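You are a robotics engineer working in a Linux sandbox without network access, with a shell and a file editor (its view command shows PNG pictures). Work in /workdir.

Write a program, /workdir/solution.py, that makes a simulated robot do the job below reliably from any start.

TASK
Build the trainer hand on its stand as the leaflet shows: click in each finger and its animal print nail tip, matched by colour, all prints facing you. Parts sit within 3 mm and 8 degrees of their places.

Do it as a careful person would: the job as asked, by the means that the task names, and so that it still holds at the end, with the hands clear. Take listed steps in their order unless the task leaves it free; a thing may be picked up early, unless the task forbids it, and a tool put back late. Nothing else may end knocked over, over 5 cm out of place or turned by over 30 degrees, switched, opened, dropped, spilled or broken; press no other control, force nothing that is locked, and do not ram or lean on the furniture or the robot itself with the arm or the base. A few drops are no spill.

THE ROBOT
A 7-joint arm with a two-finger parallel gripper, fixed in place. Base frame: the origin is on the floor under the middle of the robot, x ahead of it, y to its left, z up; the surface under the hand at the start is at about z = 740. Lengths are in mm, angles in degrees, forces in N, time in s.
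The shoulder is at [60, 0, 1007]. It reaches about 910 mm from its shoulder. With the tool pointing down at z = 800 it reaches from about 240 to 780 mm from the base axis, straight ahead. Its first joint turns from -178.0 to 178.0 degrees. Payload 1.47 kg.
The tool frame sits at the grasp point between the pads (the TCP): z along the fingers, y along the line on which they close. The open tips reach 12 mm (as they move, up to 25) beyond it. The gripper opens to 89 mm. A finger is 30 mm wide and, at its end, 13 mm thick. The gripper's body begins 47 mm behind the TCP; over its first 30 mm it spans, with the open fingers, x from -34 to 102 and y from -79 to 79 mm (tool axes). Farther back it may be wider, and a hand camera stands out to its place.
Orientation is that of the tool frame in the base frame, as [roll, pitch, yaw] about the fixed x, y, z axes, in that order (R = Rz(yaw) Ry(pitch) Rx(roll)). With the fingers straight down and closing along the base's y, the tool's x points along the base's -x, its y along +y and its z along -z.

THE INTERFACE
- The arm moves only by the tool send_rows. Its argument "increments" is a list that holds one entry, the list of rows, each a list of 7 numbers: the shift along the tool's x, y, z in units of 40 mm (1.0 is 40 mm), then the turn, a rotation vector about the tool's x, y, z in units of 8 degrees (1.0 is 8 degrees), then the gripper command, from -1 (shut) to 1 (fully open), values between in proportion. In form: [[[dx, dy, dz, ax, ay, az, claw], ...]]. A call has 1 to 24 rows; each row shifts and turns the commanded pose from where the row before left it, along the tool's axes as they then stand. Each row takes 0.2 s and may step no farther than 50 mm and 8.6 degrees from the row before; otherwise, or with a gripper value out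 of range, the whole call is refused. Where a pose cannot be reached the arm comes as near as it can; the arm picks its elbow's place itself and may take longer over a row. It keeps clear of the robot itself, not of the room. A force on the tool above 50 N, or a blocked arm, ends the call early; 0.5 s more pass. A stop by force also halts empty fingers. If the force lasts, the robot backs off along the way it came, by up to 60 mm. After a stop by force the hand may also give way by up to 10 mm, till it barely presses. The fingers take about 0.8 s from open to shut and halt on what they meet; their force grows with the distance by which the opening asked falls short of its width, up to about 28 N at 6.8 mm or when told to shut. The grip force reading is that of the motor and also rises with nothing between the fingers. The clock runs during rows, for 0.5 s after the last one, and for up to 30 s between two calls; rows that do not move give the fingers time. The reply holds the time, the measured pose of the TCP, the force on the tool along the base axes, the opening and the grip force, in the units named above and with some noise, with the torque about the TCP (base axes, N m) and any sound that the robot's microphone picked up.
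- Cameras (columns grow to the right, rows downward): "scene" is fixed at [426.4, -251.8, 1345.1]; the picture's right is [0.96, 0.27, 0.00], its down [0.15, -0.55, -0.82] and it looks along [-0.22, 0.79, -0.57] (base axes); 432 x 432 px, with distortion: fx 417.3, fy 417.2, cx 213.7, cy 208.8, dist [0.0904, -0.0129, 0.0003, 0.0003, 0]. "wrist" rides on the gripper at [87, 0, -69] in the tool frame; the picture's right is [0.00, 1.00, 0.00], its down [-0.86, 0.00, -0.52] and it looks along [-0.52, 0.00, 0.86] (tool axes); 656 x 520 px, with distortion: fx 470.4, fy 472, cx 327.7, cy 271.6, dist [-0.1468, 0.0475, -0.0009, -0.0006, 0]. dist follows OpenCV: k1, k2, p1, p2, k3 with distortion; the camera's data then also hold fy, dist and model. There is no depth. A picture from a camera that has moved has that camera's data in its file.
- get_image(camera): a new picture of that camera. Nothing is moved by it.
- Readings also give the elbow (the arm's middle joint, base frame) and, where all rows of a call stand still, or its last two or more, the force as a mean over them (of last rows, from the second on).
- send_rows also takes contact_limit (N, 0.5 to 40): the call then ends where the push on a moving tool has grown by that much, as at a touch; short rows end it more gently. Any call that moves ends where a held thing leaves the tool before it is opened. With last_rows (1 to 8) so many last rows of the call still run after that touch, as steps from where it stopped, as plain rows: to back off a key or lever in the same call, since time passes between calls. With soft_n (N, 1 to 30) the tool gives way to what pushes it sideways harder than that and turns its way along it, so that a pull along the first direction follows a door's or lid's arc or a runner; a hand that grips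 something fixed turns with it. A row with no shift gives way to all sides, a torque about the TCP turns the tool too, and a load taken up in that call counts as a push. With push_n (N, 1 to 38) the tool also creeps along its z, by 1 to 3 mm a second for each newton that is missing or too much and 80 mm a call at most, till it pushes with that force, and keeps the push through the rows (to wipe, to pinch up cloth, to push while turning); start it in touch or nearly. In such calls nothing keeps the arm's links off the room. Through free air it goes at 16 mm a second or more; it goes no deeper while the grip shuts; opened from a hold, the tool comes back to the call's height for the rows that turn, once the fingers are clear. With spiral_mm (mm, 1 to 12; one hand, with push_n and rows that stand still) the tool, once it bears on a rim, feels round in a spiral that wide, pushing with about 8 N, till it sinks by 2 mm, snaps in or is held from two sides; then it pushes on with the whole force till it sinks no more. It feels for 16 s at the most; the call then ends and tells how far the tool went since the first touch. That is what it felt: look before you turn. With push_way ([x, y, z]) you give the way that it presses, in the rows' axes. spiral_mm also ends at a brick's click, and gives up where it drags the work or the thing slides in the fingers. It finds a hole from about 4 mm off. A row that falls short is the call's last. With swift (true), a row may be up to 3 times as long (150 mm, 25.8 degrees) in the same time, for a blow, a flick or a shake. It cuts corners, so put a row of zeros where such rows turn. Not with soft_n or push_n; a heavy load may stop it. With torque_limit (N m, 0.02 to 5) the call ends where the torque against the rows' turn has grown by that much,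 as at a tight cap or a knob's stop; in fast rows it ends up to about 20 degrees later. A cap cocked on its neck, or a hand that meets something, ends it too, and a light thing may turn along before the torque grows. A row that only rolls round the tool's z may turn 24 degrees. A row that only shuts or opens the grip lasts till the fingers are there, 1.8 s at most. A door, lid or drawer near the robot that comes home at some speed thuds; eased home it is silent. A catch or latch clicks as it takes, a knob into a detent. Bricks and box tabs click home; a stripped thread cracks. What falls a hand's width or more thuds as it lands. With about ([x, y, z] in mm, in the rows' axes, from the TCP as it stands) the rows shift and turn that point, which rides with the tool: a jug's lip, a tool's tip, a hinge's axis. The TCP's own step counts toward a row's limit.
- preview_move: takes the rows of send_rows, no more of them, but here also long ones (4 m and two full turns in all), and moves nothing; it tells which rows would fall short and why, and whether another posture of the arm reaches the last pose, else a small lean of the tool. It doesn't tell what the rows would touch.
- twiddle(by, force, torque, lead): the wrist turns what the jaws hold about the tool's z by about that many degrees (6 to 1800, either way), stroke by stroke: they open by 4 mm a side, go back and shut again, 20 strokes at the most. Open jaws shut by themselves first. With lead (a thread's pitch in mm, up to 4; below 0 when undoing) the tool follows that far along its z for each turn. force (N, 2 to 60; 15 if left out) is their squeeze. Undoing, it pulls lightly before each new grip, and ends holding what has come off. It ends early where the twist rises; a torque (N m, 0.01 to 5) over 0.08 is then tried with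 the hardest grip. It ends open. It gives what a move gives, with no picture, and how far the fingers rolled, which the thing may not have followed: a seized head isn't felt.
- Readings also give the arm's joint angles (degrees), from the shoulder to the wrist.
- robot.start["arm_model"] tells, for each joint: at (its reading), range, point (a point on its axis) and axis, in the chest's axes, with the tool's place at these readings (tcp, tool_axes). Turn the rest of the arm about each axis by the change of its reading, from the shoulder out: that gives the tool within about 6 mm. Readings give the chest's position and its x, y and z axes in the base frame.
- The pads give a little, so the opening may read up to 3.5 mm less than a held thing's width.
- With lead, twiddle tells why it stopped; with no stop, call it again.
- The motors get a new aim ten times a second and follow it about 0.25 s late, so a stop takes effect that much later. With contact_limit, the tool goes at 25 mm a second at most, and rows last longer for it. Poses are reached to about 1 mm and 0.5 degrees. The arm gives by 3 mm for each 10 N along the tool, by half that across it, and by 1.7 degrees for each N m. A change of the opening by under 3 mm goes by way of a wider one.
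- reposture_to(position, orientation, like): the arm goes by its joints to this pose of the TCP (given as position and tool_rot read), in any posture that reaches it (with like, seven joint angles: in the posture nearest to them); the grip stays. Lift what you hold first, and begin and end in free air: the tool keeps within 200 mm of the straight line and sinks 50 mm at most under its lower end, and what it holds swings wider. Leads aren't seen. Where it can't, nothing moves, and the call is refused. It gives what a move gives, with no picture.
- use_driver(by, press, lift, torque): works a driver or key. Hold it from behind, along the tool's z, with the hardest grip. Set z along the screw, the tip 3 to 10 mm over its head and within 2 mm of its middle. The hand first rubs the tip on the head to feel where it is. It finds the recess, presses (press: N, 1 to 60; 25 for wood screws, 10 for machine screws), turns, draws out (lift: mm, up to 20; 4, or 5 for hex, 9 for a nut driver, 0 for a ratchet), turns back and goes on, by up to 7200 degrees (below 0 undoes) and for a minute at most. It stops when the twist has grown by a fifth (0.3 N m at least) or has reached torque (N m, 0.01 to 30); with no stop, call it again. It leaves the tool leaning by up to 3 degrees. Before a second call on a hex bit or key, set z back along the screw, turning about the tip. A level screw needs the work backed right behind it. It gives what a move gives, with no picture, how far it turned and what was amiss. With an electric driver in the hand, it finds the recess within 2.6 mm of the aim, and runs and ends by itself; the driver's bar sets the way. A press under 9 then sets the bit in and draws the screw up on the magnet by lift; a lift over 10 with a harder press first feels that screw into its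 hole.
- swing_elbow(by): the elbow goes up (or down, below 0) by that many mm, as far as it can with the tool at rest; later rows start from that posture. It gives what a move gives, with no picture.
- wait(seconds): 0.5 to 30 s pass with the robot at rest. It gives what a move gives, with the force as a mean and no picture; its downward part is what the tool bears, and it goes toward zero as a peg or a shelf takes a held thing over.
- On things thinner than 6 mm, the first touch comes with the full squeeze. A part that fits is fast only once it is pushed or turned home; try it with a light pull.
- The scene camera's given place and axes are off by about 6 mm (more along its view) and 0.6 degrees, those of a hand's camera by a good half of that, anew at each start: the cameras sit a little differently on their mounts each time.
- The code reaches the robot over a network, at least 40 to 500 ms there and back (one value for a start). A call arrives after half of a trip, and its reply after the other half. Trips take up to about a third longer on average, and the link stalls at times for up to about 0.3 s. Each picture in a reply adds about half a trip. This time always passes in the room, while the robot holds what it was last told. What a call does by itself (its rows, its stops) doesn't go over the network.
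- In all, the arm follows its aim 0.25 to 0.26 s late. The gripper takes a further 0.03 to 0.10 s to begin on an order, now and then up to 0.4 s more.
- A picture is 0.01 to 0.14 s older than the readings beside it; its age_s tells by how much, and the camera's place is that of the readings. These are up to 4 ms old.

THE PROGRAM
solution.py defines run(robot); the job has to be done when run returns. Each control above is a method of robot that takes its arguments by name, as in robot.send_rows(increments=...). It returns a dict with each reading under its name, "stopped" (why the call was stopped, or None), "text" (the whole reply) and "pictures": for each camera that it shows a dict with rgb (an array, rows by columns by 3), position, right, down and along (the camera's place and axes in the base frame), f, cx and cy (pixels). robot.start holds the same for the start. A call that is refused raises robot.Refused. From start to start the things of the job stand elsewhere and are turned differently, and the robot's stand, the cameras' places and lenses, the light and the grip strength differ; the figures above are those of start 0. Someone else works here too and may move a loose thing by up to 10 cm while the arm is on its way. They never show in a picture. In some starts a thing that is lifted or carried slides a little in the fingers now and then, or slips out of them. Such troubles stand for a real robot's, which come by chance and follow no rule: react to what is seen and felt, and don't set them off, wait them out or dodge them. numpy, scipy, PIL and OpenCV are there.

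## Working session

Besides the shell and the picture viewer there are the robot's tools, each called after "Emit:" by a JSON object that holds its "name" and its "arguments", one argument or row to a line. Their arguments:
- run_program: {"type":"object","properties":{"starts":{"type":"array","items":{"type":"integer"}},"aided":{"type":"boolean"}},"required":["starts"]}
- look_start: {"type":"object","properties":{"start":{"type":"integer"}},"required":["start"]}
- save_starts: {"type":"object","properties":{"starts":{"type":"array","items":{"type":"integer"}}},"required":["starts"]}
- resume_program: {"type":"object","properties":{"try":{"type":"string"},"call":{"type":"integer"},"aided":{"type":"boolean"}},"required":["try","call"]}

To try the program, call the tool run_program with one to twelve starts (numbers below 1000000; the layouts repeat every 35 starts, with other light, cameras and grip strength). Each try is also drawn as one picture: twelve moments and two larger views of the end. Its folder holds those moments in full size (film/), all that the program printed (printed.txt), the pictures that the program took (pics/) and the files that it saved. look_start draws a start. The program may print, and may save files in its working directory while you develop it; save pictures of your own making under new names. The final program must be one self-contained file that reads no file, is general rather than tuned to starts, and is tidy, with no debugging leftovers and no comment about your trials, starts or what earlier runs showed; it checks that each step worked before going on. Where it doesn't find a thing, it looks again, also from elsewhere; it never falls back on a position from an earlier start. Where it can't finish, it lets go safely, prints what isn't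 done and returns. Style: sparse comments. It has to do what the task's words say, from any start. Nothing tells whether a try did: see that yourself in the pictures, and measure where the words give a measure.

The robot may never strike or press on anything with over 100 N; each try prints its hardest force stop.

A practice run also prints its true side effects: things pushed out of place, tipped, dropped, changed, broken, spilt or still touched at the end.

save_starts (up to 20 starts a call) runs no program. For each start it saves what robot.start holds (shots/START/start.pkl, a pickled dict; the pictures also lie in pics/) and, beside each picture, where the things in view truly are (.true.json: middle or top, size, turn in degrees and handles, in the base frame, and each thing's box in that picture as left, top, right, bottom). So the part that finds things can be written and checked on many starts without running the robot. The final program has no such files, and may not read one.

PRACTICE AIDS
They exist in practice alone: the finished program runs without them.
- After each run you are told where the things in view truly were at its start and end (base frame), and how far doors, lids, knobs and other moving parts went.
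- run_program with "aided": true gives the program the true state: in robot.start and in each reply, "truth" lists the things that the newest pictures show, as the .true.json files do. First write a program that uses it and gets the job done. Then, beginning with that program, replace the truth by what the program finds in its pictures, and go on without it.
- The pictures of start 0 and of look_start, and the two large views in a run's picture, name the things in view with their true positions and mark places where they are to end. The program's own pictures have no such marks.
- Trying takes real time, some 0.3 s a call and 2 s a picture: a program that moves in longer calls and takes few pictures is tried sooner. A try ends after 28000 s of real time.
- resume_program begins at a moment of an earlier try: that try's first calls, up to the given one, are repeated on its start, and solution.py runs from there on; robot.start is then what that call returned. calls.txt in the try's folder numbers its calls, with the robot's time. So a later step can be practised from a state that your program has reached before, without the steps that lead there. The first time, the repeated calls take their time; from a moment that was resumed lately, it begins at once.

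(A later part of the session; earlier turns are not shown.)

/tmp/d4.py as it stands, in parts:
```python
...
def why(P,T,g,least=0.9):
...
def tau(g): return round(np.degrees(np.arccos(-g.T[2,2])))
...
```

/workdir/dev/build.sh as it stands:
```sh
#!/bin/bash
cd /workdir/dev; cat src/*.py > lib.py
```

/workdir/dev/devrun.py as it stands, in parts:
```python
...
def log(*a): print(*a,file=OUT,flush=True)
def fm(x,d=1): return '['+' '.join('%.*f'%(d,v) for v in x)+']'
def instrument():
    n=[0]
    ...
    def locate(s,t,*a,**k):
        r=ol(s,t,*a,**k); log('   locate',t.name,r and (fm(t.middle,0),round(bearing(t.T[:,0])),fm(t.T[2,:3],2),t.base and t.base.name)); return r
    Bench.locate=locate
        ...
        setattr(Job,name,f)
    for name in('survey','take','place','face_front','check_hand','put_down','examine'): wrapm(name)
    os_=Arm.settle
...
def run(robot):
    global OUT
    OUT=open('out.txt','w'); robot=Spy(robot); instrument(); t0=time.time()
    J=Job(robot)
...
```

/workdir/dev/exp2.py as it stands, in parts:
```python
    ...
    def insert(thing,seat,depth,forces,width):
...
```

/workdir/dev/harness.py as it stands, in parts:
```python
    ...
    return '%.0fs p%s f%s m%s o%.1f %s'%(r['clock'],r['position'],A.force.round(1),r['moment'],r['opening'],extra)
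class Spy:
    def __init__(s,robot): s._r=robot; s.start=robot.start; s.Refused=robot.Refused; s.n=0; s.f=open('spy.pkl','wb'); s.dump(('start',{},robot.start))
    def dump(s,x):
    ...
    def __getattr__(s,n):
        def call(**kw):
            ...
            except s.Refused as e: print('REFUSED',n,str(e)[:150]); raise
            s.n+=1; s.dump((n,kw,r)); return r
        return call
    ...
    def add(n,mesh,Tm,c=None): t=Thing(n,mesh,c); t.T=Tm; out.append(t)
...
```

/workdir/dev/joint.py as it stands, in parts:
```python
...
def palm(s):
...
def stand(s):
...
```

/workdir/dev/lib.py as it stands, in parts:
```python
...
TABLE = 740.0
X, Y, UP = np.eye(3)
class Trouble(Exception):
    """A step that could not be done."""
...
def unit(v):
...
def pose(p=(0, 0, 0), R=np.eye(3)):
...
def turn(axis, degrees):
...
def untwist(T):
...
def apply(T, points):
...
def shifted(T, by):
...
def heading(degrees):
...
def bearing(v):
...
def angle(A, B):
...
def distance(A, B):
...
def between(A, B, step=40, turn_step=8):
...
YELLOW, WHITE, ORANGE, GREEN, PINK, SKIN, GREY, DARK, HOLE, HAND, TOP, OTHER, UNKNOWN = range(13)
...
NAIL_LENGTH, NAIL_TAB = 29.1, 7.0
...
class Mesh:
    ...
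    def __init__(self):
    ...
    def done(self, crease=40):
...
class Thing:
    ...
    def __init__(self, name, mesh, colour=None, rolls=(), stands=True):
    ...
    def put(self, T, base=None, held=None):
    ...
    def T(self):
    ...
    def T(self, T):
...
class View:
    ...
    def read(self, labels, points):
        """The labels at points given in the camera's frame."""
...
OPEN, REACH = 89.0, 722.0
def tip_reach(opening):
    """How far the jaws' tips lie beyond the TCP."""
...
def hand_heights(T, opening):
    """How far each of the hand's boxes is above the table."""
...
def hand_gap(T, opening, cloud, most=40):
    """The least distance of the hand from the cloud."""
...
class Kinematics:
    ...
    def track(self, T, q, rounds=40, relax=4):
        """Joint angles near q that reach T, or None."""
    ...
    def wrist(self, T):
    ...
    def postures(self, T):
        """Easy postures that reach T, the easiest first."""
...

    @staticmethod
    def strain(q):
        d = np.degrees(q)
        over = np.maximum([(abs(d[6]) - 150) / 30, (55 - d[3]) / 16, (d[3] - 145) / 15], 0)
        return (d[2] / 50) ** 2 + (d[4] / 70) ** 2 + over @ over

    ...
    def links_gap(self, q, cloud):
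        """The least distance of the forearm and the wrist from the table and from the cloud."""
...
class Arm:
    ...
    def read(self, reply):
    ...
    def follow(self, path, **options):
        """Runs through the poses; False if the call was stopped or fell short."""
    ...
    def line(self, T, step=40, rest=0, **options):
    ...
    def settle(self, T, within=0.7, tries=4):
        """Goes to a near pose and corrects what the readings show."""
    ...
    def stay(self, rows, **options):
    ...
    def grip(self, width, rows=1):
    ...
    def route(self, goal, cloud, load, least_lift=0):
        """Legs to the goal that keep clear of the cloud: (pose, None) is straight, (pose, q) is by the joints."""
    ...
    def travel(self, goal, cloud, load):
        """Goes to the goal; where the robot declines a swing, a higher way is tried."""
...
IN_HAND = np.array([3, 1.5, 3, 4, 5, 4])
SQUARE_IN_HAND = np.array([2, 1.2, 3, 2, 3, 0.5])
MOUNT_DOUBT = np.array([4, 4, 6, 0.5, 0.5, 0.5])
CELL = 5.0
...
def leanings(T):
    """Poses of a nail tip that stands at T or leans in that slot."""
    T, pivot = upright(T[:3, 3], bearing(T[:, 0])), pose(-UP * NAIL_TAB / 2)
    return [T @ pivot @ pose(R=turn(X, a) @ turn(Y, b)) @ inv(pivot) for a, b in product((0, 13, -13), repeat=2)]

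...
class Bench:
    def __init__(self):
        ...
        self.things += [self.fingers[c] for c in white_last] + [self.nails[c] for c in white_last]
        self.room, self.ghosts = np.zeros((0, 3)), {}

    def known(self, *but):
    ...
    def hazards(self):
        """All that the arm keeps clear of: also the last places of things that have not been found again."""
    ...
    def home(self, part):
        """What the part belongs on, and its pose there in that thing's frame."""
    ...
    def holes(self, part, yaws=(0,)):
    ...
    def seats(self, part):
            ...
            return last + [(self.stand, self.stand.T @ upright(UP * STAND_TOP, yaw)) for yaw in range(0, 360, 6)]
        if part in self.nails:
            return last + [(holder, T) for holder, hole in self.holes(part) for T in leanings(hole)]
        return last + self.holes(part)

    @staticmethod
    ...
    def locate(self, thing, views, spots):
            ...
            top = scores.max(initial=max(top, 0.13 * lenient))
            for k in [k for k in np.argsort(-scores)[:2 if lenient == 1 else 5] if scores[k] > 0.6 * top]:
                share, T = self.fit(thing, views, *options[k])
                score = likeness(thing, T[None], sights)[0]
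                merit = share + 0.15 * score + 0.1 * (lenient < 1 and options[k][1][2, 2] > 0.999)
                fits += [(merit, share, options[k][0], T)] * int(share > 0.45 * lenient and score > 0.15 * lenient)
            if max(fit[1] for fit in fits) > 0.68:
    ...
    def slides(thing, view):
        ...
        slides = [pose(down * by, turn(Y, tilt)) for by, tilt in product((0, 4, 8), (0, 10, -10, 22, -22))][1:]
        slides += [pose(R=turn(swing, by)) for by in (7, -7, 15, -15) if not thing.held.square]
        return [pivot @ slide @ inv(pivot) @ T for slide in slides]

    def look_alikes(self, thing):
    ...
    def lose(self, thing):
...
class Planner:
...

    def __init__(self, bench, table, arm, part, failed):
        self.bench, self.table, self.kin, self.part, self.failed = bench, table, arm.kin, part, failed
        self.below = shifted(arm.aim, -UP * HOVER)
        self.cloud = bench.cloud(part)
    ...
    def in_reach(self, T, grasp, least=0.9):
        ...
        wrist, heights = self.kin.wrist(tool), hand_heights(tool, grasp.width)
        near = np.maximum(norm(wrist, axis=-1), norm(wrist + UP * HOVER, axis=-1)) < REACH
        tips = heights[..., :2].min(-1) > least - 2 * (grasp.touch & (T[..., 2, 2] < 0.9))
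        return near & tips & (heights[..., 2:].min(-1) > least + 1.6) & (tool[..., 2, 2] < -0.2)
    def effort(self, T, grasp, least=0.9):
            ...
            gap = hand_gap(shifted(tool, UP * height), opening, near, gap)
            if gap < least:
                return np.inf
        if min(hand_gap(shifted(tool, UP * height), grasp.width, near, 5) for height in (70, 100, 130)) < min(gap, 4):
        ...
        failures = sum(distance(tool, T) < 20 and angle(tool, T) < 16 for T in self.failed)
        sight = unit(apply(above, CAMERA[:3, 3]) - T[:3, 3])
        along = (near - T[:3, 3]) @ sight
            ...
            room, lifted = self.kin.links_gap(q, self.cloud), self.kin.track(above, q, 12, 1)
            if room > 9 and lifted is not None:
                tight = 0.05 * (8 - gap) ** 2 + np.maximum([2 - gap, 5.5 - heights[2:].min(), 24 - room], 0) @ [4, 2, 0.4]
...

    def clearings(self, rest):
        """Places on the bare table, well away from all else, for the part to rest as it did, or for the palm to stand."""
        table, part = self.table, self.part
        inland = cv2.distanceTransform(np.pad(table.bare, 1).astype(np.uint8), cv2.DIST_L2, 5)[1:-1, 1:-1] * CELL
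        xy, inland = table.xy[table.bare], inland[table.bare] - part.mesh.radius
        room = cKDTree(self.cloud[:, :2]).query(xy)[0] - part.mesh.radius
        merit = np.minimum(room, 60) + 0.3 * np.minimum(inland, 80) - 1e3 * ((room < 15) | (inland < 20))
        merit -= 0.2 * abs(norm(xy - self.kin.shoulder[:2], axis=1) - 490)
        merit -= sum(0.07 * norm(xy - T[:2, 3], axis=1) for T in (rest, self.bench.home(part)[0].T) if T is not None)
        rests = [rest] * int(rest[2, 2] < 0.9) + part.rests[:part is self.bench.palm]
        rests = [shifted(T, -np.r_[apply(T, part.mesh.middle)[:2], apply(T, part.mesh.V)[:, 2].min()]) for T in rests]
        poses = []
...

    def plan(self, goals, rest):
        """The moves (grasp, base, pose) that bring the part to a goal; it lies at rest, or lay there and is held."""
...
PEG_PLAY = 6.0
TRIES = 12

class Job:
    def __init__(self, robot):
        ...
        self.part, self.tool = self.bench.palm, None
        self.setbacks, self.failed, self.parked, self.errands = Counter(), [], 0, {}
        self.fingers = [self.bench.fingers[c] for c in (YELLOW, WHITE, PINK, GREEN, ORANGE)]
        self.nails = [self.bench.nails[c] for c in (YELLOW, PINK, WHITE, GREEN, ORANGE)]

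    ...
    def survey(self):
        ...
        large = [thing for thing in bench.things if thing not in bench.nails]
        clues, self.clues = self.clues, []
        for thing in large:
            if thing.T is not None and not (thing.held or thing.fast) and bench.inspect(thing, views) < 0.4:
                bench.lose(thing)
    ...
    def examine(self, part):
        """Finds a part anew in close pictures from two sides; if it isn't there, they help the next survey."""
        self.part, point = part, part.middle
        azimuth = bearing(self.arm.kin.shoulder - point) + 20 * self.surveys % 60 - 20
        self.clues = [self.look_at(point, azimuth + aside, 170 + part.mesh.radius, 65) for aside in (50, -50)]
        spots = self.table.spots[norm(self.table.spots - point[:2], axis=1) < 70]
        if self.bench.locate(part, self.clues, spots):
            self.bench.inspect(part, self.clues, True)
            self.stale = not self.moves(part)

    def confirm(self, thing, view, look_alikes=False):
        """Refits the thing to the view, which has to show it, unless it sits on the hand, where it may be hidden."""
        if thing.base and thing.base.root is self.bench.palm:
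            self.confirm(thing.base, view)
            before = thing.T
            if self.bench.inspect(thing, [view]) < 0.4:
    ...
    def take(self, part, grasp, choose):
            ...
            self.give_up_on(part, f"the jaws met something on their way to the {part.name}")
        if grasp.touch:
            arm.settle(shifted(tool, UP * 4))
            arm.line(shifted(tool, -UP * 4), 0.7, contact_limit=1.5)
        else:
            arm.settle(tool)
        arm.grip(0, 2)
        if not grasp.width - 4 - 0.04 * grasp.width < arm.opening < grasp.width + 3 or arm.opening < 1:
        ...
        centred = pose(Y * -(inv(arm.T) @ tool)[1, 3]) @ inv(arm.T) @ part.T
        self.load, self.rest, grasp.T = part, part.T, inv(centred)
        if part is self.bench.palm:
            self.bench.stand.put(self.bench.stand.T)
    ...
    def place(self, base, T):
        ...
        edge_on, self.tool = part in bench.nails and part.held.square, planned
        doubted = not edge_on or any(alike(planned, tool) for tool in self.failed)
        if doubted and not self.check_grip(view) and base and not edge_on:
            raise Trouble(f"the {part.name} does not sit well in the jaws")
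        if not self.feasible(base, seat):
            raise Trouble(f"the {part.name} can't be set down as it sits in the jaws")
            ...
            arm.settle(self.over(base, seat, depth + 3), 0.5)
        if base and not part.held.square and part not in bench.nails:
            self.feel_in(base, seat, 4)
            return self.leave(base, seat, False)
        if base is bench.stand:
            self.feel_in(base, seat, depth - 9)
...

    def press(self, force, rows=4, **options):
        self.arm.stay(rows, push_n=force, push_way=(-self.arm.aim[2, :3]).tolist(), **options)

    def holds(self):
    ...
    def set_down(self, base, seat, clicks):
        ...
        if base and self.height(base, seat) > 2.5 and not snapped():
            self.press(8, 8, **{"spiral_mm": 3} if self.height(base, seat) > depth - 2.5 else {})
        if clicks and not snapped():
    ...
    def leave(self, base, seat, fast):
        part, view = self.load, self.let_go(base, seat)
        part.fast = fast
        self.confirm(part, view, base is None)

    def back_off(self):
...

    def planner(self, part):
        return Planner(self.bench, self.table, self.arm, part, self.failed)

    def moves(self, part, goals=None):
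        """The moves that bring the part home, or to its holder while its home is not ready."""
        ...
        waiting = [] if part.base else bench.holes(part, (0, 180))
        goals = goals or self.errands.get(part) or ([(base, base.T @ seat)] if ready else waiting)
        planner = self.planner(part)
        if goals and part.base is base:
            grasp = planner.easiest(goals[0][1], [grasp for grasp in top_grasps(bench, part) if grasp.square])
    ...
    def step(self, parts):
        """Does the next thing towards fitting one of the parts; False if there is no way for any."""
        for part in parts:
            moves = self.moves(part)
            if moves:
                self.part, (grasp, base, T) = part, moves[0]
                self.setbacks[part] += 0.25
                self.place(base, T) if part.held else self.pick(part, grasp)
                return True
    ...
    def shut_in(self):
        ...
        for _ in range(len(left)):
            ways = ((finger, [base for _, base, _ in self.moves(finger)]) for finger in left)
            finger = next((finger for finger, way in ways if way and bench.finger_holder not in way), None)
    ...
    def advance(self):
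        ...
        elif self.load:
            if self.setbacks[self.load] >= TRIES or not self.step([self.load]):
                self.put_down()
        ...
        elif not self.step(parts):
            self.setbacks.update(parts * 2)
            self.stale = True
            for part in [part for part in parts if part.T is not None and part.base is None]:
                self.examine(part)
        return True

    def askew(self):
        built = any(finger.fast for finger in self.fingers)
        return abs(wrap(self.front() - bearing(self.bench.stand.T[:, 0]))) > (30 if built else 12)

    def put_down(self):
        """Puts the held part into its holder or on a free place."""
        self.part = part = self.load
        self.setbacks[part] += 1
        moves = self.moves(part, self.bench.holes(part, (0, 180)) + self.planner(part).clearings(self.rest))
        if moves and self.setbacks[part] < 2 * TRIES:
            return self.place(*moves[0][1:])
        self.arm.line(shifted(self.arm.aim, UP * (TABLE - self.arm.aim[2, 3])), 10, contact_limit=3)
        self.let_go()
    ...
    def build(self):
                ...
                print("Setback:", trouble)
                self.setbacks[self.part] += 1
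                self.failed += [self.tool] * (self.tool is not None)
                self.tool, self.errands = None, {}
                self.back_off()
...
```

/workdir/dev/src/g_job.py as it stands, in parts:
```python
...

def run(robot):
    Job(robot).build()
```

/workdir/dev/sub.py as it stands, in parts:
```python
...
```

View /workdir/runs/025_start144/film.png

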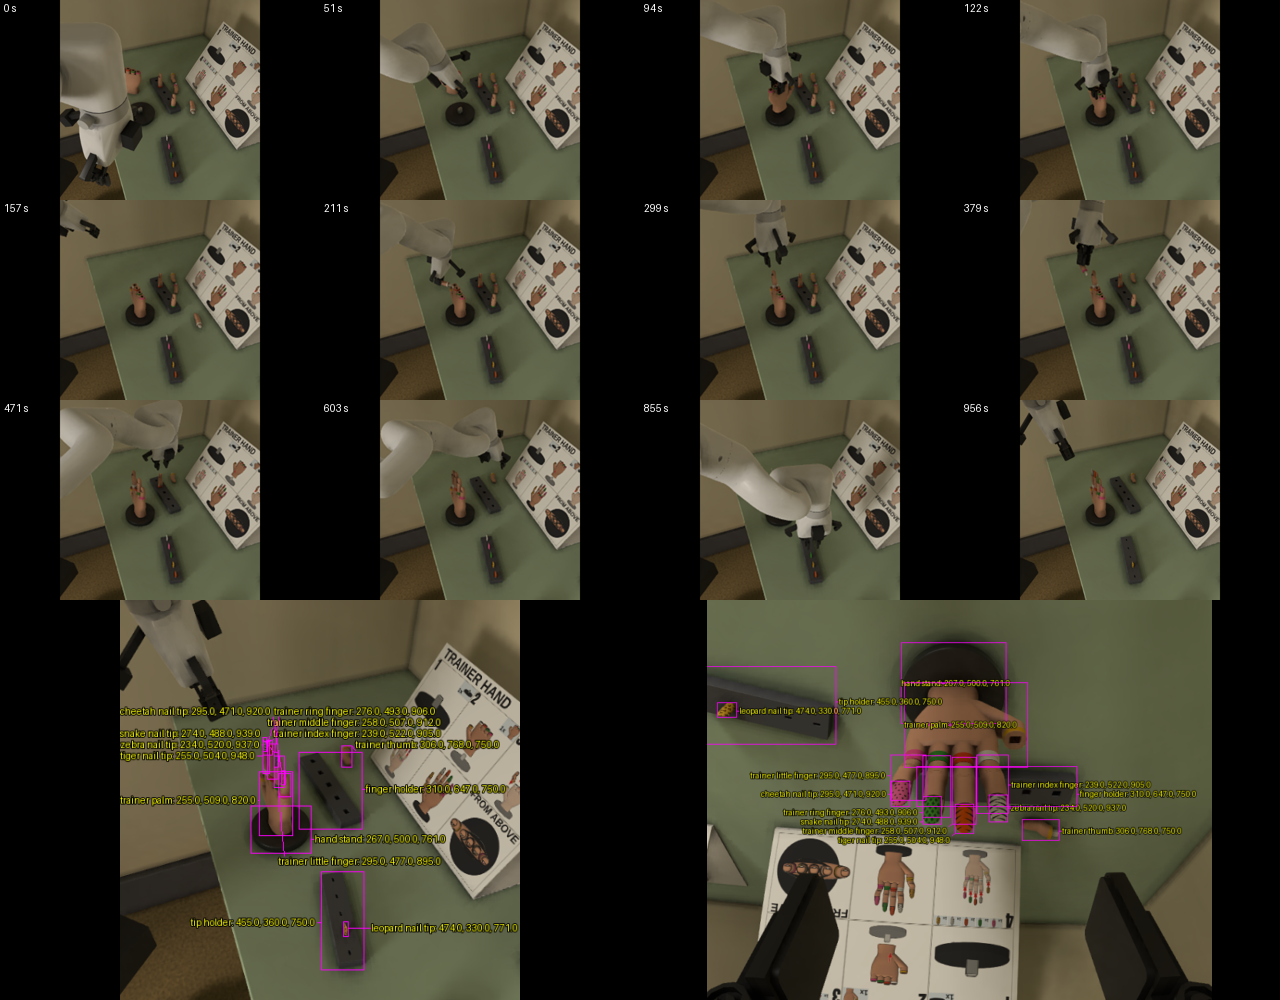

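```bash
cd /workdir/dev; cat > /tmp/w1.py <<'E'
import sys; sys.path.insert(0,'/tmp')
from h1 import *
from d4 import why,tau,C
import glob
def state(run,call):
    calls=sorted(int(f.split('state')[-1][:-4]) for f in glob.glob(f'/workdir/runs/{run}/state*.pkl'))
    return load(run,min(c for c in calls if c>=call))
if __name__=='__main__':
    J,v,L=state(sys.argv[1],int(sys.argv[2])); B=J.bench
    p=next(t for t in B.things if t.name.startswith(sys.argv[3])); P=J.planner(p); G=lying_grasps(B,p,p.T)
    print(p.middle,p.T[2,:3],len(G))
    for g in G:
        w=why(P,p.T,g); tool=p.T@g.T
        if w not in('reach',) or len(sys.argv)>4: print(w,'t%d w%.0f c%.1f tilt%.0f reach%.0f'%(tau(g),g.width,g.cost,np.degrees(np.arccos(-tool[2,2])),norm(J.arm.kin.wrist(tool))),end=' | ')
E
/tmp/py /tmp/w1.py 025_start144 240 thumb
```

```text
[306.83 768.48 751.18] [ 0.21  0.98 -0.04] 344
links t54 w19 c0.0 tilt38 reach718 | links t42 w18 c0.0 tilt50 reach719 | links t38 w18 c0.0 tilt54 reach718 | links t61 w23 c0.3 tilt36 reach685 | links t52 w22 c0.3 tilt48 reach656 | links t61 w23 c0.3 tilt36 reach695 | links t51 w23 c0.3 tilt48 reach668 | links t97 w65 c3.0 tilt30 reach713 | links t97 w65 c3.0 tilt38 reach694 | links t98 w65 c3.0 tilt46 reach678 | links t97 w65 c3.0 tilt30 reach713 | hit finger h b8 t97 w65 c3.0 tilt38 reach694 | low8 t98 w65 c3.0 tilt46 reach678 | 
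```

```bash
cd /workdir/runs; grep -c "snap" 02[045]_*/out.txt | tr '\n' ' '; echo; grep -B3 -A3 "contact_limit': 1.6" 02[0245]_*/out.txt 019*/out.txt | grep -E "1\.6" | sed -E 's/ f\[.*o/ o/' | cut -c1-150; echo; grep -h -E "see#[0-9]+ .* nail tip" 02[45]_*/out.txt | grep -v held | awk '{print $2, $5}' | sort | awk '{a[$1]=a[$1]" "$2} END{for(k in a) print k, a[k]}' | cut -c1-250
```

```text
020_start109/out.txt:10 020_start111/out.txt:10 020_start113/out.txt:0 020_start134/out.txt:8 024_start140/out.txt:10 024_start141/out.txt:10 024_start142/out.txt:10 024_start143/out.txt:10 025_start144/out.txt:8 025_start145/out.txt:10 025_start146/out.txt:10 025_start147/out.txt:9 025_start148/out.txt:9 025_start149/out.txt:10 025_start150/out.txt:9 025_start151/out.txt:10 025_start152/out.txt:10 025_start153/out.txt:10 025_start154/out.txt:9 025_start155/out.txt:10 
020_start109/out.txt:      {'contact_limit': 1.6} dz-1.0 406s p[213.2, 542.2, 905.9] o10.6 {}
020_start109/out.txt-      {'push_n': 8, 'spiral_mm': 3} dz-2.0 772s p[293.6, 470.3, 957.6] ouch': '[-0.2, -0.5, -1.6]'}
020_start109/out.txt:      {'contact_limit': 1.6} dz-5.9 776s p[293.6, 470.2, 954.0] ol chang', 'heard': 'snap'}
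025_start147/out.txt:      {'contact_limit': 1.6} dz-1.1 711s p[345.8, 378.2, 983.5] o2.2 {}
025_start147/out.txt:      {'contact_limit': 1.6} dz-0.7 740s p[346.2, 377.6, 984.0] o2.2 {}
025_start154/out.txt:      {'contact_limit': 1.6} dz-5.3 978s p[301.3, 422.5, 972.6] ol chang'}
019_start74/out.txt-      {'push_n': 8} dz-2.6 346s p[213.9, 544.8, 911.6] o11.0 {}
019_start74/out.txt:      {'contact_limit': 1.6} dz-4.2 351s p[215.9, 543.1, 903.6] ol chang'}

zebra  0.12 0.52 0.61 0.64 0.69 0.72 0.73 0.77 0.79 0.81 0.81 0.83 0.83 0.83 0.83 0.83 0.84 0.84 0.85 0.85 0.86 0.86 0.86 0.87 0.87 0.87 0.87 0.88 0.89 0.89 0.89 0.90 0.91 0.91 0.92 0.92 0.99
cheetah  0.52 0.53 0.60 0.61 0.62 0.62 0.62 0.64 0.65 0.65 0.65 0.67 0.68 0.68 0.68 0.69 0.69 0.72 0.72 0.74 0.75 0.76 0.78 0.79 0.79 0.83 0.83 0.83 0.84 0.85 0.85 0.86 0.86 0.86 0.86 0.87 0.88 0.89 0.89 0.92 0.94 0.97
tiger  0.37 0.40 0.40 0.44 0.44 0.47 0.52 0.63 0.64 0.69 0.69 0.72 0.73 0.76 0.76 0.77 0.77 0.78 0.79 0.79 0.80 0.80 0.80 0.80 0.82 0.82 0.83 0.85 0.87 0.87 0.88 0.88 0.89 0.90 0.93 0.93
snake  0.35 0.38 0.39 0.40 0.42 0.44 0.48 0.51 0.52 0.54 0.61 0.62 0.64 0.67 0.68 0.73 0.73 0.74 0.76 0.76 0.78 0.79 0.80 0.82 0.82 0.83 0.85 0.87 0.88 0.89 0.90 0.92 0.94
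leopard  0.64 0.64 0.65 0.68 0.70 0.71 0.71 0.72 0.74 0.76 0.78 0.78 0.79 0.79 0.79 0.80 0.80 0.80 0.81 0.83 0.83 0.83 0.84 0.84 0.85 0.86 0.86 0.86 0.86 0.87 0.88 0.89 0.90 0.90 0.91 0.97
```

```bash
cd /workdir/dev; cat > /tmp/s1.py <<'E'
from sub import sub
sub('e_bench.py',
("""SQUARE_IN_HAND =""","""BY_THE_EDGES = np.array([0.8, 0.8, 0.8, 3, 5, 3])
SQUARE_IN_HAND ="""),
("""for a, b in product((0, 13, -13), repeat=2)]""","""
            for a, b in product((0, 14, -14, 30, -30), (0, 14, -14))]"""),
("""        self.room, self.ghosts = np.zeros((0, 3)), {}
""","""        self.room, self.ghosts, self.handled = np.zeros((0, 3)), {}, {}
"""),
("""        if part in self.nails:
            return last + [(holder, T) for holder, hole in self.holes(part) for T in leanings(hole)]
        return last + self.holes(part)
""","""        if part in self.handled and part in self.nails:
            return last + [(holder, T) for holder, hole in self.holes(part, (0, 180)) for T in leanings(hole)]
        return last + self.holes(part, (0, 180)[:1 + (part in self.handled)])

    def favour(self, part, base, T):
        \"\"\"A part that is found in its holder more likely stands upright, and faces as it did when it was last there.\"\"\"
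        if base is None or part not in self.handled:
            return 0
        return 0.05 * (T[2, 2] > 0.999) + 0.05 * T[:, 0] @ self.handled[part][:, 0]
"""),
("""    @staticmethod
    def doubt(thing):
        if thing.held:
            return SQUARE_IN_HAND if thing.held.square else IN_HAND
""","""    def doubt(self, thing):
        if thing.held:
            return SQUARE_IN_HAND if thing.held.square else BY_THE_EDGES if thing in self.nails else IN_HAND
"""),
("""[:2 if lenient == 1 else 5] if scores[k] > 0.6 * top]:""","""[:2 if lenient == 1 else 8] if scores[k] > 0.6 * top]:"""),
("""                merit = share + 0.15 * score + 0.1 * (lenient < 1 and options[k][1][2, 2] > 0.999)
""","""                merit = share + 0.15 * score + self.favour(thing, *options[k])
"""),
("""        slides += [pose(R=turn(swing, by)) for by in (7, -7, 15, -15) if not thing.held.square]
""","""        slides += [pose(R=turn(swing, by)) for by in (7, -7, 15, -15) if not thing.held.square]
        slides += [pose(down * 7, turn(X, by)) for by in (10, -10, 20, -20) if thing.main < SKIN and thing.held.square]
"""))
sub('f_plan.py',
("""    def __init__(self, bench, table, arm, part, failed):
        self.bench, self.table, self.kin, self.part, self.failed = bench, table, arm.kin, part, failed
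""","""    def __init__(self, bench, table, arm, part, failed, caution):
        self.bench, self.table, self.kin, self.part, self.failed = bench, table, arm.kin, part, failed
        self.caution = caution
"""),
("""norm(wrist + UP * HOVER, axis=-1)) < REACH
""","""norm(wrist + UP * HOVER, axis=-1)) < REACH - 5 * self.caution
"""),
("""            if gap < least:
""","""            if gap < least + self.caution:
"""),
("""        sight = unit(apply(above""","""        if failures > 2 and not self.part.held:
            return np.inf
        sight = unit(apply(above"""),
("""            if room > 9 and lifted is not None:""","""            if room > 9 + 12 * self.caution and lifted is not None:"""),
("""    def clearings(self, rest):
        \"\"\"Places on the bare table, well away from all else, for the part to rest as it did, or for the palm to stand.\"\"\"
        table, part = self.table, self.part
        inland = cv2.distanceTransform(np.pad(table.bare, 1).astype(np.uint8), cv2.DIST_L2, 5)[1:-1, 1:-1] * CELL
        xy, inland = table.xy[table.bare], inland[table.bare] - part.mesh.radius
        room = cKDTree(self.cloud[:, :2]).query(xy)[0] - part.mesh.radius
        merit = np.minimum(room, 60) + 0.3 * np.minimum(inland, 80) - 1e3 * ((room < 15) | (inland < 20))
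        merit -= 0.2 * abs(norm(xy - self.kin.shoulder[:2], axis=1) - 490)
        merit -= sum(0.07 * norm(xy - T[:2, 3], axis=1) for T in (rest, self.bench.home(part)[0].T) if T is not None)
        rests = [rest] * int(rest[2, 2] < 0.9) + part.rests[:part is self.bench.palm]
        rests = [shifted""","""    def clearings(self, rest, may_fall=False):
        \"\"\"Places on the bare table, well away from all else, for the part to rest as it did, or for the palm to stand.\"\"\"
        table, part = self.table, self.part
        xy, radius = table.xy[table.bare], part.mesh.radius * (1 + may_fall / 2)
        room, inland = cKDTree(self.cloud[:, :2]).query(xy)[0] - radius, table.inland(xy) - radius
        merit = np.minimum(room, 60) + 0.3 * np.minimum(inland, 80) - 1e3 * ((room < 15) | (inland < 20))
        merit -= 0.2 * abs(norm(xy - self.kin.shoulder[:2], axis=1) - 490)
        merit -= sum(0.07 * norm(xy - T[:2, 3], axis=1) for T in (rest, self.bench.home(part)[0].T) if T is not None)
        rests = [rest] * int(rest[2, 2] < 0.9 or may_fall) + part.rests[:part is self.bench.palm]
        rests = [shifted"""),
("""    def plan(self, goals, rest):""","""    def drag(self):
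        \"\"\"A tool pose with the shut jaws on the lying part, and a shift that draws it into the open; or None.\"\"\"
        part, P, kin = self.part, self.part.cloud, self.kin
        centre, cloud = P.mean(0), self.cloud[norm(self.cloud - P.mean(0), axis=1) < 380]
        top = np.r_[centre[:2], P[norm(P[:, :2] - centre[:2], axis=1) < 6, 2].max()]
        footprints, walls = cKDTree(self.cloud[:, :2]), cKDTree(self.cloud[self.cloud[:, 2] > P[:, 2].min() + 2])

        def merit(by):
            gaps = [walls.query(P[::4] + by * t)[0].min() for t in np.linspace(0, 1, 12)]
            end = centre[:2] + by[:2]
            room = min(footprints.query(P[::4, :2] + by[:2])[0].min(), 45) - 0.1 * norm(by)
            room -= 0.3 * abs(norm(end - kin.shoulder[:2]) - 490) + max(40 - self.table.inland(end), 0)
            return room - 100 * (min(gaps) < min(gaps[0], 3) - 1)

        def clear(tool, heights):
            return hand_heights(tool, 0).min() > 1 and all(hand_gap(shifted(tool, UP * z), 0, cloud, 5) > 2 for z in heights)

        def reached(tool):
            return any(kin.links_gap(q, self.cloud) > 9 and kin.track(shifted(tool, UP * HOVER), q) is not None
                       for q in kin.postures(tool))

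        gains = [(merit(by) - merit(0 * UP), by) for by in (heading(a) * d for a in range(0, 360, 15) for d in (25, 45, 70))]
        gains = sorted((gain for gain in gains if gain[0] > -8), key=lambda gain: -gain[0])
        touches = [(0, x, y) for y in (0, 5, -5) for x in (0, 11, -11)]
        touches += [(tilt, -15 * np.sign(tilt), y) for tilt in (20, -20, 35, -35, 50, -50) for y in (0, 5, -5)]
        options = []
        for (k, (tilt, x, y)), yaw in product(enumerate(touches), range(0, 360, 15)):
            tool = pose(top, turn(UP, yaw) @ turn(X, 180) @ turn(Y, tilt)) @ pose([-x, -y, -tip_reach(0)])
            if len(options) < 12 and norm(kin.wrist(tool)) < REACH and clear(tool, (0, 20, HOVER, 100)) and reached(tool):
                tried = sum(distance(tool, T) < 20 and angle(tool, T) < 30 for T in self.failed)
                for gain, by in gains:
                    if all(clear(shifted(tool, by * t), (0, HOVER)) for t in (1, 0.25, 0.5, 0.75)) and reached(shifted(tool, by)):
                        options.append((gain - k / 2 - 15 * tried, tool, by))
                        break
        return max(options, key=lambda option: option[0])[1:] if options else None

    def plan(self, goals, rest):"""))
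sub('e_bench.py',
("""    @staticmethod
    def largest(mask):""","""    def inland(self, xy):
        \"\"\"How far the places are from the table's front and left edges.\"\"\"
        return np.minimum((xy - self.xy[0, 0]) @ self.back, (self.xy[0, -1] - xy) @ self.left)

    @staticmethod
    def largest(mask):"""))
sub('g_job.py',
("TRIES = 12","TRIES = 20"),
("""        self.setbacks, self.failed, self.parked, self.errands = Counter(), [], 0, {}
""","""        self.setbacks, self.failed, self.parked, self.errands = Counter(), [], 0, {}
        self.unsure, self.fumbles = set(), 0
"""),
("""        clues, self.clues = self.clues, []
""","""        clues, self.clues = self.clues, []
        self.unsure |= {part for part in bench.handled if part.T is None}
"""),
("""        \"\"\"Finds a part anew in close pictures from two sides; if it isn't there, they help the next survey.\"\"\"
        self.part, point = part, part.middle
        azimuth = bearing(self.arm.kin.shoulder - point) + 20 * self.surveys % 60 - 20
        self.clues = [self.look_at(point, azimuth + aside, 170 + part.mesh.radius, 65) for aside in (50, -50)]
        spots = self.table.spots[norm(self.table.spots - point[:2], axis=1) < 70]
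        if self.bench.locate(part, self.clues, spots):
            self.bench.inspect(part, self.clues, True)
            self.stale = not self.moves(part)
""","""        \"\"\"Finds a part anew in close pictures from two sides; if it isn't there, they help the next survey.\"\"\"
        self.part, point, bench = part, part.middle, self.bench
        self.unsure.discard(part)
        self.arm.width, azimuth = OPEN, bearing(self.arm.kin.shoulder - point) + 20 * self.surveys % 60 - 20
        views = [self.look_at(point, azimuth + aside, 170 + part.mesh.radius, 60) for aside in (45, -45)]
        for base in (bench.tip_holder, bench.finger_holder):
            if base.T is not None and distance(base.T, pose(point)) < base.mesh.radius + 30 and bench.inspect(base, views) < 0.3:
                self.give_up_on(base, f"the {base.name} was moved")
        bench.ghosts[part] = part.base, part.T
        if not bench.locate(part, views, self.table.spots[norm(self.table.spots - point[:2], axis=1) < 90]):
            self.clues = views
            self.give_up_on(part, f"a closer look does not show the {part.name}")
        bench.inspect(part, views, True)
"""),
("""        if grasp.touch:
            arm.settle(shifted(tool, UP * 4))
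            arm.line(shifted(tool, -UP * 4), 0.7, contact_limit=1.5)
        else:
""","""        if grasp.touch:
            arm.settle(shifted(tool, UP * 4))
            if not arm.line(shifted(tool, -UP * 4), 0.7, contact_limit=1.5):
                part.T = shifted(part.T, UP * (TABLE + hand_heights(arm.T, opening)[:2].min() - apply(part.T, part.mesh.V)[:, 2].min()))
        else:
"""),
("""        self.load, self.rest, grasp.T = part, part.T, inv(centred)
""","""        self.load, self.rest, grasp.T, self.fumbles = part, part.T, inv(centred), 0
        self.bench.handled[part] = part.T
"""),
("""        doubted = not edge_on or any(alike(planned, tool) for tool in self.failed)
        if doubted and not self.check_grip(view) and base and not edge_on:
            raise Trouble(f"the {part.name} does not sit well in the jaws")
""","""        if (self.fumbles or not edge_on) and not self.check_grip(view) and base and part not in bench.nails:
            raise Trouble(f"the {part.name} does not sit well in the jaws")
"""),
("""        if base and not part.held.square and part not in bench.nails:
            self.feel_in(base, seat, 4)
            return self.leave(base, seat, False)
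""","""        bench.handled[part] = arm.T @ part.T
        if base and not part.held.square:
            self.peck_in(base, seat) if part in bench.nails else self.feel_in(base, seat, 4)
            return self.leave(base, seat, False)
"""),
("""    def press(self, force, rows=4, **options):""","""    def peck_in(self, base, seat):
        \"\"\"Finds the slot by light touches, since a nail tip that is held by its edges swivels when it is pushed.\"\"\"
        arm = self.arm
        for y in (0, 1, -1, 2, -2, 0.5, -0.5, 3, -3):
            aside = shifted(seat, Y * y)
            arm.settle(self.over(base, aside, NAIL_TAB + 2), 0.4)
            arm.line(self.over(base, aside, 1), 0.7, contact_limit=1.8)
            self.check_load()
            if self.height(base, seat) < NAIL_TAB / 2:
                return
            arm.line(shifted(arm.aim, UP * 3), 3)
        raise Trouble(f"the {self.load.name} did not go in")

    def drag(self, part):
        \"\"\"Draws a lying part that can't be gripped into the open, under the tips of the shut jaws.\"\"\"
        arm, way = self.arm, self.planner(part).drag()
        if way is None:
            return False
        (tool, by), arm.width, self.part = way, 0, part
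        self.tool = tool
        self.go(shifted(tool, UP * HOVER))
        self.head_for(tool)
        if arm.line(shifted(tool, UP * 8), 5, contact_limit=3):
            arm.settle(shifted(tool, UP * 5))
        if not arm.line(shifted(tool, -UP * 5), 0.7, contact_limit=1.5):
            start, steps = arm.T, int(norm(by) / 8)
            for _ in range(steps):
                self.press(3, between(arm.aim, shifted(arm.aim, by / steps), 2))
                if arm.T[2, 3] < start[2, 3] - 6 or norm(arm.force[:2]) > 8:
                    break
            part.T = shifted(part.T, (arm.T - start)[:3, 3] * [1, 1, 0] / (1 + (part in self.fingers)))
        arm.line(shifted(arm.aim, UP * HOVER), 10)
        self.failed.append(tool)
        self.tool = None
        self.unsure.add(part)
        return True

    def press(self, force, path=None, **options):"""),
("""        self.arm.stay(rows, push_n=force, push_way=(-self.arm.aim[2, :3]).tolist(), **options)
""","""        self.arm.follow(path or [self.arm.aim] * 4, push_n=force, push_way=(-self.arm.aim[2, :3]).tolist(), **options)
"""),
("""            self.press(8, 8, **{""","""            self.press(8, [arm.aim] * 8, **{"""),
("""        part, view = self.load, self.let_go(base, seat)
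        part.fast = fast
        self.confirm(part, view, base is None)
""","""        part, square, view = self.load, self.load.held.square, self.let_go(base, seat)
        part.fast = fast
        if base is self.bench.tip_holder or (base is None and square and part is not self.bench.palm):
            self.unsure.add(part)
        else:
            self.confirm(part, view, base is None)
"""),
("""    def planner(self, part):
        return Planner(self.bench, self.table, self.arm, part, self.failed)

    def moves(self, part, goals=None):""","""    def planner(self, part, caution=0):
        return Planner(self.bench, self.table, self.arm, part, self.failed, caution)

    def moves(self, part, caution=0):"""),
("""        goals = goals or self.errands.get(part) or ([(base, base.T @ seat)] if ready else waiting)
        planner = self.planner(part)
""","""        goals = self.errands.get(part) or ([(base, base.T @ seat)] if ready else waiting)
        planner = self.planner(part, caution)
"""),
("""        for part in parts:
            moves = self.moves(part)
""","""        for part in parts:
            if part in self.unsure and part.T is not None and part.base is not self.bench.home(part)[0]:
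                self.examine(part)
                return True
            moves = self.moves(part)
"""),
("""self.moves(finger)]) for finger in left)""","""self.moves(finger, 1)]) for finger in left)"""),
("""            if self.setbacks[self.load] >= TRIES or not self.step([self.load]):""","""            if self.setbacks[self.load] >= TRIES or self.fumbles > 2 or not self.step([self.load]):"""),
("""            self.setbacks.update(parts * 2)
            self.stale = True
            for part in [part for part in parts if part.T is not None and part.base is None]:
                self.examine(part)
        return True
""","""            self.setbacks.update(parts * 2)
            self.stale = not any(self.free(part) for part in parts if part.T is not None and part.base is None)
        return True

    def free(self, part):
        \"\"\"Tries to make a way for a part on the table that can't be gripped.\"\"\"
        before = part.T
        if not part.views or norm(part.views[0].T[:3, 3] - part.middle) > 350:
            self.examine(part)
        return (not alike(before, part.T) and self.moves(part)) or (not part.standing and self.drag(part))
"""),
("""        \"\"\"Puts the held part into its holder or on a free place.\"\"\"
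        self.part = part = self.load
        self.setbacks[part] += 1
        moves = self.moves(part, self.bench.holes(part, (0, 180)) + self.planner(part).clearings(self.rest))
        if moves and self.setbacks[part] < 2 * TRIES:
            return self.place(*moves[0][1:])
""","""        \"\"\"Puts the held part on a free place, or failing that, down where the arm is.\"\"\"
        self.part = part = self.load
        self.setbacks[part] += 0.25
        planner = self.planner(part)
        places = [T for _, T in planner.clearings(self.rest, True)]
        efforts = [planner.effort(T, part.held, 0.1) + k // 12 for k, T in enumerate(places)]
        if min(efforts, default=np.inf) < np.inf and self.fumbles < 8 and self.setbacks[part] < 2 * TRIES:
            return self.place(None, places[int(np.argmin(efforts))])
"""),
("""                self.setbacks[self.part] += 1
                self.failed""","""                self.setbacks[self.part] += 1
                self.fumbles += 1
                self.failed"""))
E
/tmp/py /tmp/s1.py; ./build.sh; grep -n "def inland" -B12 src/e_bench.py | head -30; grep -n "moves(\|Planner(" *.py /tmp/*.py | grep -v "^lib.py" | cut -c1-120 | head
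```

```text
247-        sights = [(view, view.unexplained([])) for view in views]
248-        xy = np.moveaxis(np.mgrid[-400:1100:CELL, -300:1200:CELL], 0, -1)
249-        hull = cv2.convexHull(xy[self.largest(ground(sights, xy)[0])].astype(np.float32))[:, 0]
250-        sides = np.roll(hull, -1, 0) - hull
251-        front = sides[np.argmin(hull[:, 0] * sides[:, 1] - hull[:, 1] * sides[:, 0])]
252-        self.yaw = wrap(bearing(front))
253-        self.back, self.left = heading(self.yaw + 90)[:2], heading(self.yaw + 180)[:2]
254-        depth, side = np.mgrid[(hull @ self.back).min():1050:CELL, -700:(hull @ self.left).max():CELL]
255-        self.xy = depth[..., None] * self.back + side[..., None] * self.left
256-        self.bare = self.largest(ground(sights, self.xy)[0])
257-        self.spots = self.xy[cv2.distanceTransform((~self.bare).astype(np.uint8), cv2.DIST_L2, 5) * CELL < 70]
258-
259:    def inland(self, xy):
devrun.py:25:    def moves(s,p,*a,**k):
/tmp/b2.py:3:p=B.fingers[4]; g=J.moves(p)[0][0]; goal=shifted(p.T@g.T,UP*45); cloud=B.cloud()
/tmp/d3.py:28:    p=B.fingers[c]; P=Planner(B,tab,kin,p,[]); G=grasps_for(B,p,p.T)
/tmp/e.py:14:                helps, other.T = distance(hole, T) > 10 and self.moves(part), T
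/tmp/e2.py:13:m=J.moves(p); g,b,T=m[0]
/tmp/e2.py:16:    g,b,T=J.moves(p)[0]; goal=J.over(b,inv(b.T)@T,38)
/tmp/e4.py:9:    t0=time.time(); print(yaw,[(b and b.name,tau(g),round(g.width),round(T[2,2],1)) for g,b,T in J.moves(p)
/tmp/r1.py:15:    p=next(t for t in B.things[3:] if what.startswith(t.name)); mv=J.moves(p)
/tmp/s1.py:138:            self.stale = not self.moves(part)
/tmp/s1.py:234:        return Planner(self.bench, self.table, self.arm, part, self.failed)
```

```bash
cd /workdir/dev; cat > /tmp/s1.py <<'E'
from sub import sub
sub('g_job.py',
("""            if base.T is not None and distance(base.T, pose(point)) < base.mesh.radius + 30 and bench.inspect(base, views) < 0.3:
                self.give_up_on(base, f"the {base.name} was moved")
""","""            before = base.T
            if before is not None and distance(before, pose(point)) < base.mesh.radius and bench.inspect(base, views) < 0.5:
                base.T = before
"""),
("""            self.stale = not any(self.free(part) for part in parts if part.T is not None and part.base is None)
""","""            if not any(self.free(part) for part in parts if part.T is not None and part.base is None):
                self.stale = True
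                for part in parts:
                    bench.lose(part)
"""))
E
/tmp/py /tmp/s1.py; ./build.sh
python3 - <<'E'
s=open('/workdir/dev/devrun.py').read()
s=s.replace("'put_down','examine')","'put_down','examine','drag')")
s=s.replace("def run(robot):","""def stress(robot,odds):
    rng=np.random.default_rng(int(abs(robot.start['pictures']['wrist']['f'])*1000)+odds.get('seed',0)); done=set(); op=Job.place
    def place(s,base,T):
        p,A=s.load,s.arm; kind='N' if p in s.bench.nails else 'F' if p in s.bench.fingers else 'P'
        if p not in done:
            done.add(p)
            if rng.random()<odds.get(kind,0):
                goal=shifted(T,UP*40)@inv(p.T); legs=A.route(goal,s.bench.hazards(),p) or []
                f=max(rng.uniform(-.3,1.05),0); top=max([L[0][2,3] for L in legs]+[A.aim[2,3]])
                if f>0:
                    q=A.aim[:3,3]*(1-f)+goal[:3,3]*f; q[2]=A.aim[2,3]+(top-A.aim[2,3])*min(1,f*4)
                    A.travel(pose(q,(A.aim if f<.5 else goal)[:3,:3]),s.bench.hazards(),p)
                log('DROP',p.name,'f%.2f'%f,fm(A.T[:3,3],0)); A.grip(min(A.opening+12,OPEN)); A.grip(0,2); s.check_load()
        return op(s,base,T)
    Job.place=place
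def run(robot):""").replace("instrument(); t0","instrument(); stress(robot,eval(open('/workdir/dev/stress.txt').read())); t0")
open('/workdir/dev/devrun.py','w').write(s)
E
echo "dict(N=1)" > stress.txt
cat > /tmp/w2.py <<'E'
import sys; sys.path.insert(0,'/tmp')
from w1 import *
for run,call,name in (('025_start147',490,'tiger'),('025_start150',405,'cheetah'),('025_start148',471,'leopard'),('025_start144',240,'thumb')):
    J,v,L=state(run,call); B=J.bench; p=next(t for t in B.things if t.name.startswith(name)); t0=time.time()
    r=J.planner(p).drag(); print(name,p.middle,r and (untwist(r[0])[:3],r[0][:3,2],r[1]),'%.1fs'%(time.time()-t0))
    if r:
        p.T=shifted(p.T,r[1]); t0=time.time(); print([(b and b.name,tau(g)) for g,b,T in J.moves(p)],'%.1fs'%(time.time()-t0))
J,v,L=state('025_start144',25); J.load=None; J.bench.palm.put(J.rest); print([t.name for t in J.shut_in()]); print([(b and b.name,tau(g)) for g,b,T in J.moves(J.bench.fingers[0])])
E
/tmp/py /tmp/w2.py
```

```text
tiger [425.94 256.33 741.03] (array([431.89, 265.68, 766.57]), array([-0.,  0., -1.]), array([22.5 , 38.97,  0.  ])) 1.3s
[(None, 108), ('tip holder', 36), ('middle finger', 0)] 2.0s
cheetah [393.43 285.9  741.48] (array([395.79, 296.51, 768.05]), array([-0.,  0., -1.]), array([11.65, 43.47,  0.  ])) 1.1s
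[('tip holder', 30), ('little finger', 0)] 0.9s
leopard [419.68 406.25 740.89] (array([419.73, 405.78, 766.55]), array([-0.,  0., -1.]), array([-24.15,  -6.47,   0.  ])) 3.3s
[('thumb', 47)] 0.5s
thumb [306.83 768.48 751.18] (array([297.42, 761.41, 789.28]), array([ 0.74,  0.2 , -0.64]), array([ 17.68, -17.68,   0.  ])) 3.4s
[] 1.0s
['thumb']
[(None, 55), ('finger holder', 39)]
```

```bash
cd /workdir/dev; python3 - <<'E'
s=open('/workdir/dev/harness.py').read()
s=s.replace("            s.n+=1; s.dump((n,kw,r)); return r","            s.n+=1; s.dump((n,kw,r)); TRUE.update({t['name'].replace('trainer ','').replace('hand ',''):(s.n,t) for t in r.get('truth') or []}); return r").replace("class Spy:","TRUE={}\nclass Spy:")
open('/workdir/dev/harness.py','w').write(s)
s=open('/workdir/dev/devrun.py').read()
s=s.replace("t.base and t.base.name)); return r","t.base and t.base.name),true(t)); return r").replace("def instrument():","""def true(t):
    if t.name not in TRUE: return ''
    n,x=TRUE[t.name]; return 'TRUE@%d %s y%.0f t%.0f'%(n,fm(x['centre'],0),x['yaw'],x['tilt'])
def instrument():""")
open('/workdir/dev/devrun.py','w').write(s)
E
cat > /tmp/part.sh <<'E'
#!/bin/bash
# part run name [max] : the story of one part
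awk -v n="$2" '/^[A-Z_]+ /{on=(index($0,n)>0)} on||index($0,n)>0{print NR":"$0}' /workdir/runs/$1/out.txt | grep -v -E "see#[0-9]+ (finger holder|palm|tip holder|stand) 0\.[5-9]" | sed -E "s/,? ?.hardest press.*//; s/ f\[[^]]*\] m\[[^]]*\]//; s/'stopped': 'stopped in row ([0-9]+): (.{0,10})[^']*'?/stop\1 \2/; s/\{'contact_limit': ([0-9.]+)\}/cl\1/; s/ +/ /g; s/ nail tip/N/g; s/ finger//g; s/-0\.0([] ])/0\1/g; s/([[ ])0\.0([] ])/\10\2/g; s/^[0-9]+: +([^A-Z!])/ \1/; s/['(){}]//g; s/ \]/]/g; s/ [0-9.]+s$//" | awk '{k=$0; if(k!=p)print; p=k}' | cut -c1-${W:-130} | sed -n "${3:-1},${4:-70}p"
E
chmod +x /tmp/part.sh; cp /tmp/part.sh /tmp/w1.py tools/
```

```text
(no output)
```

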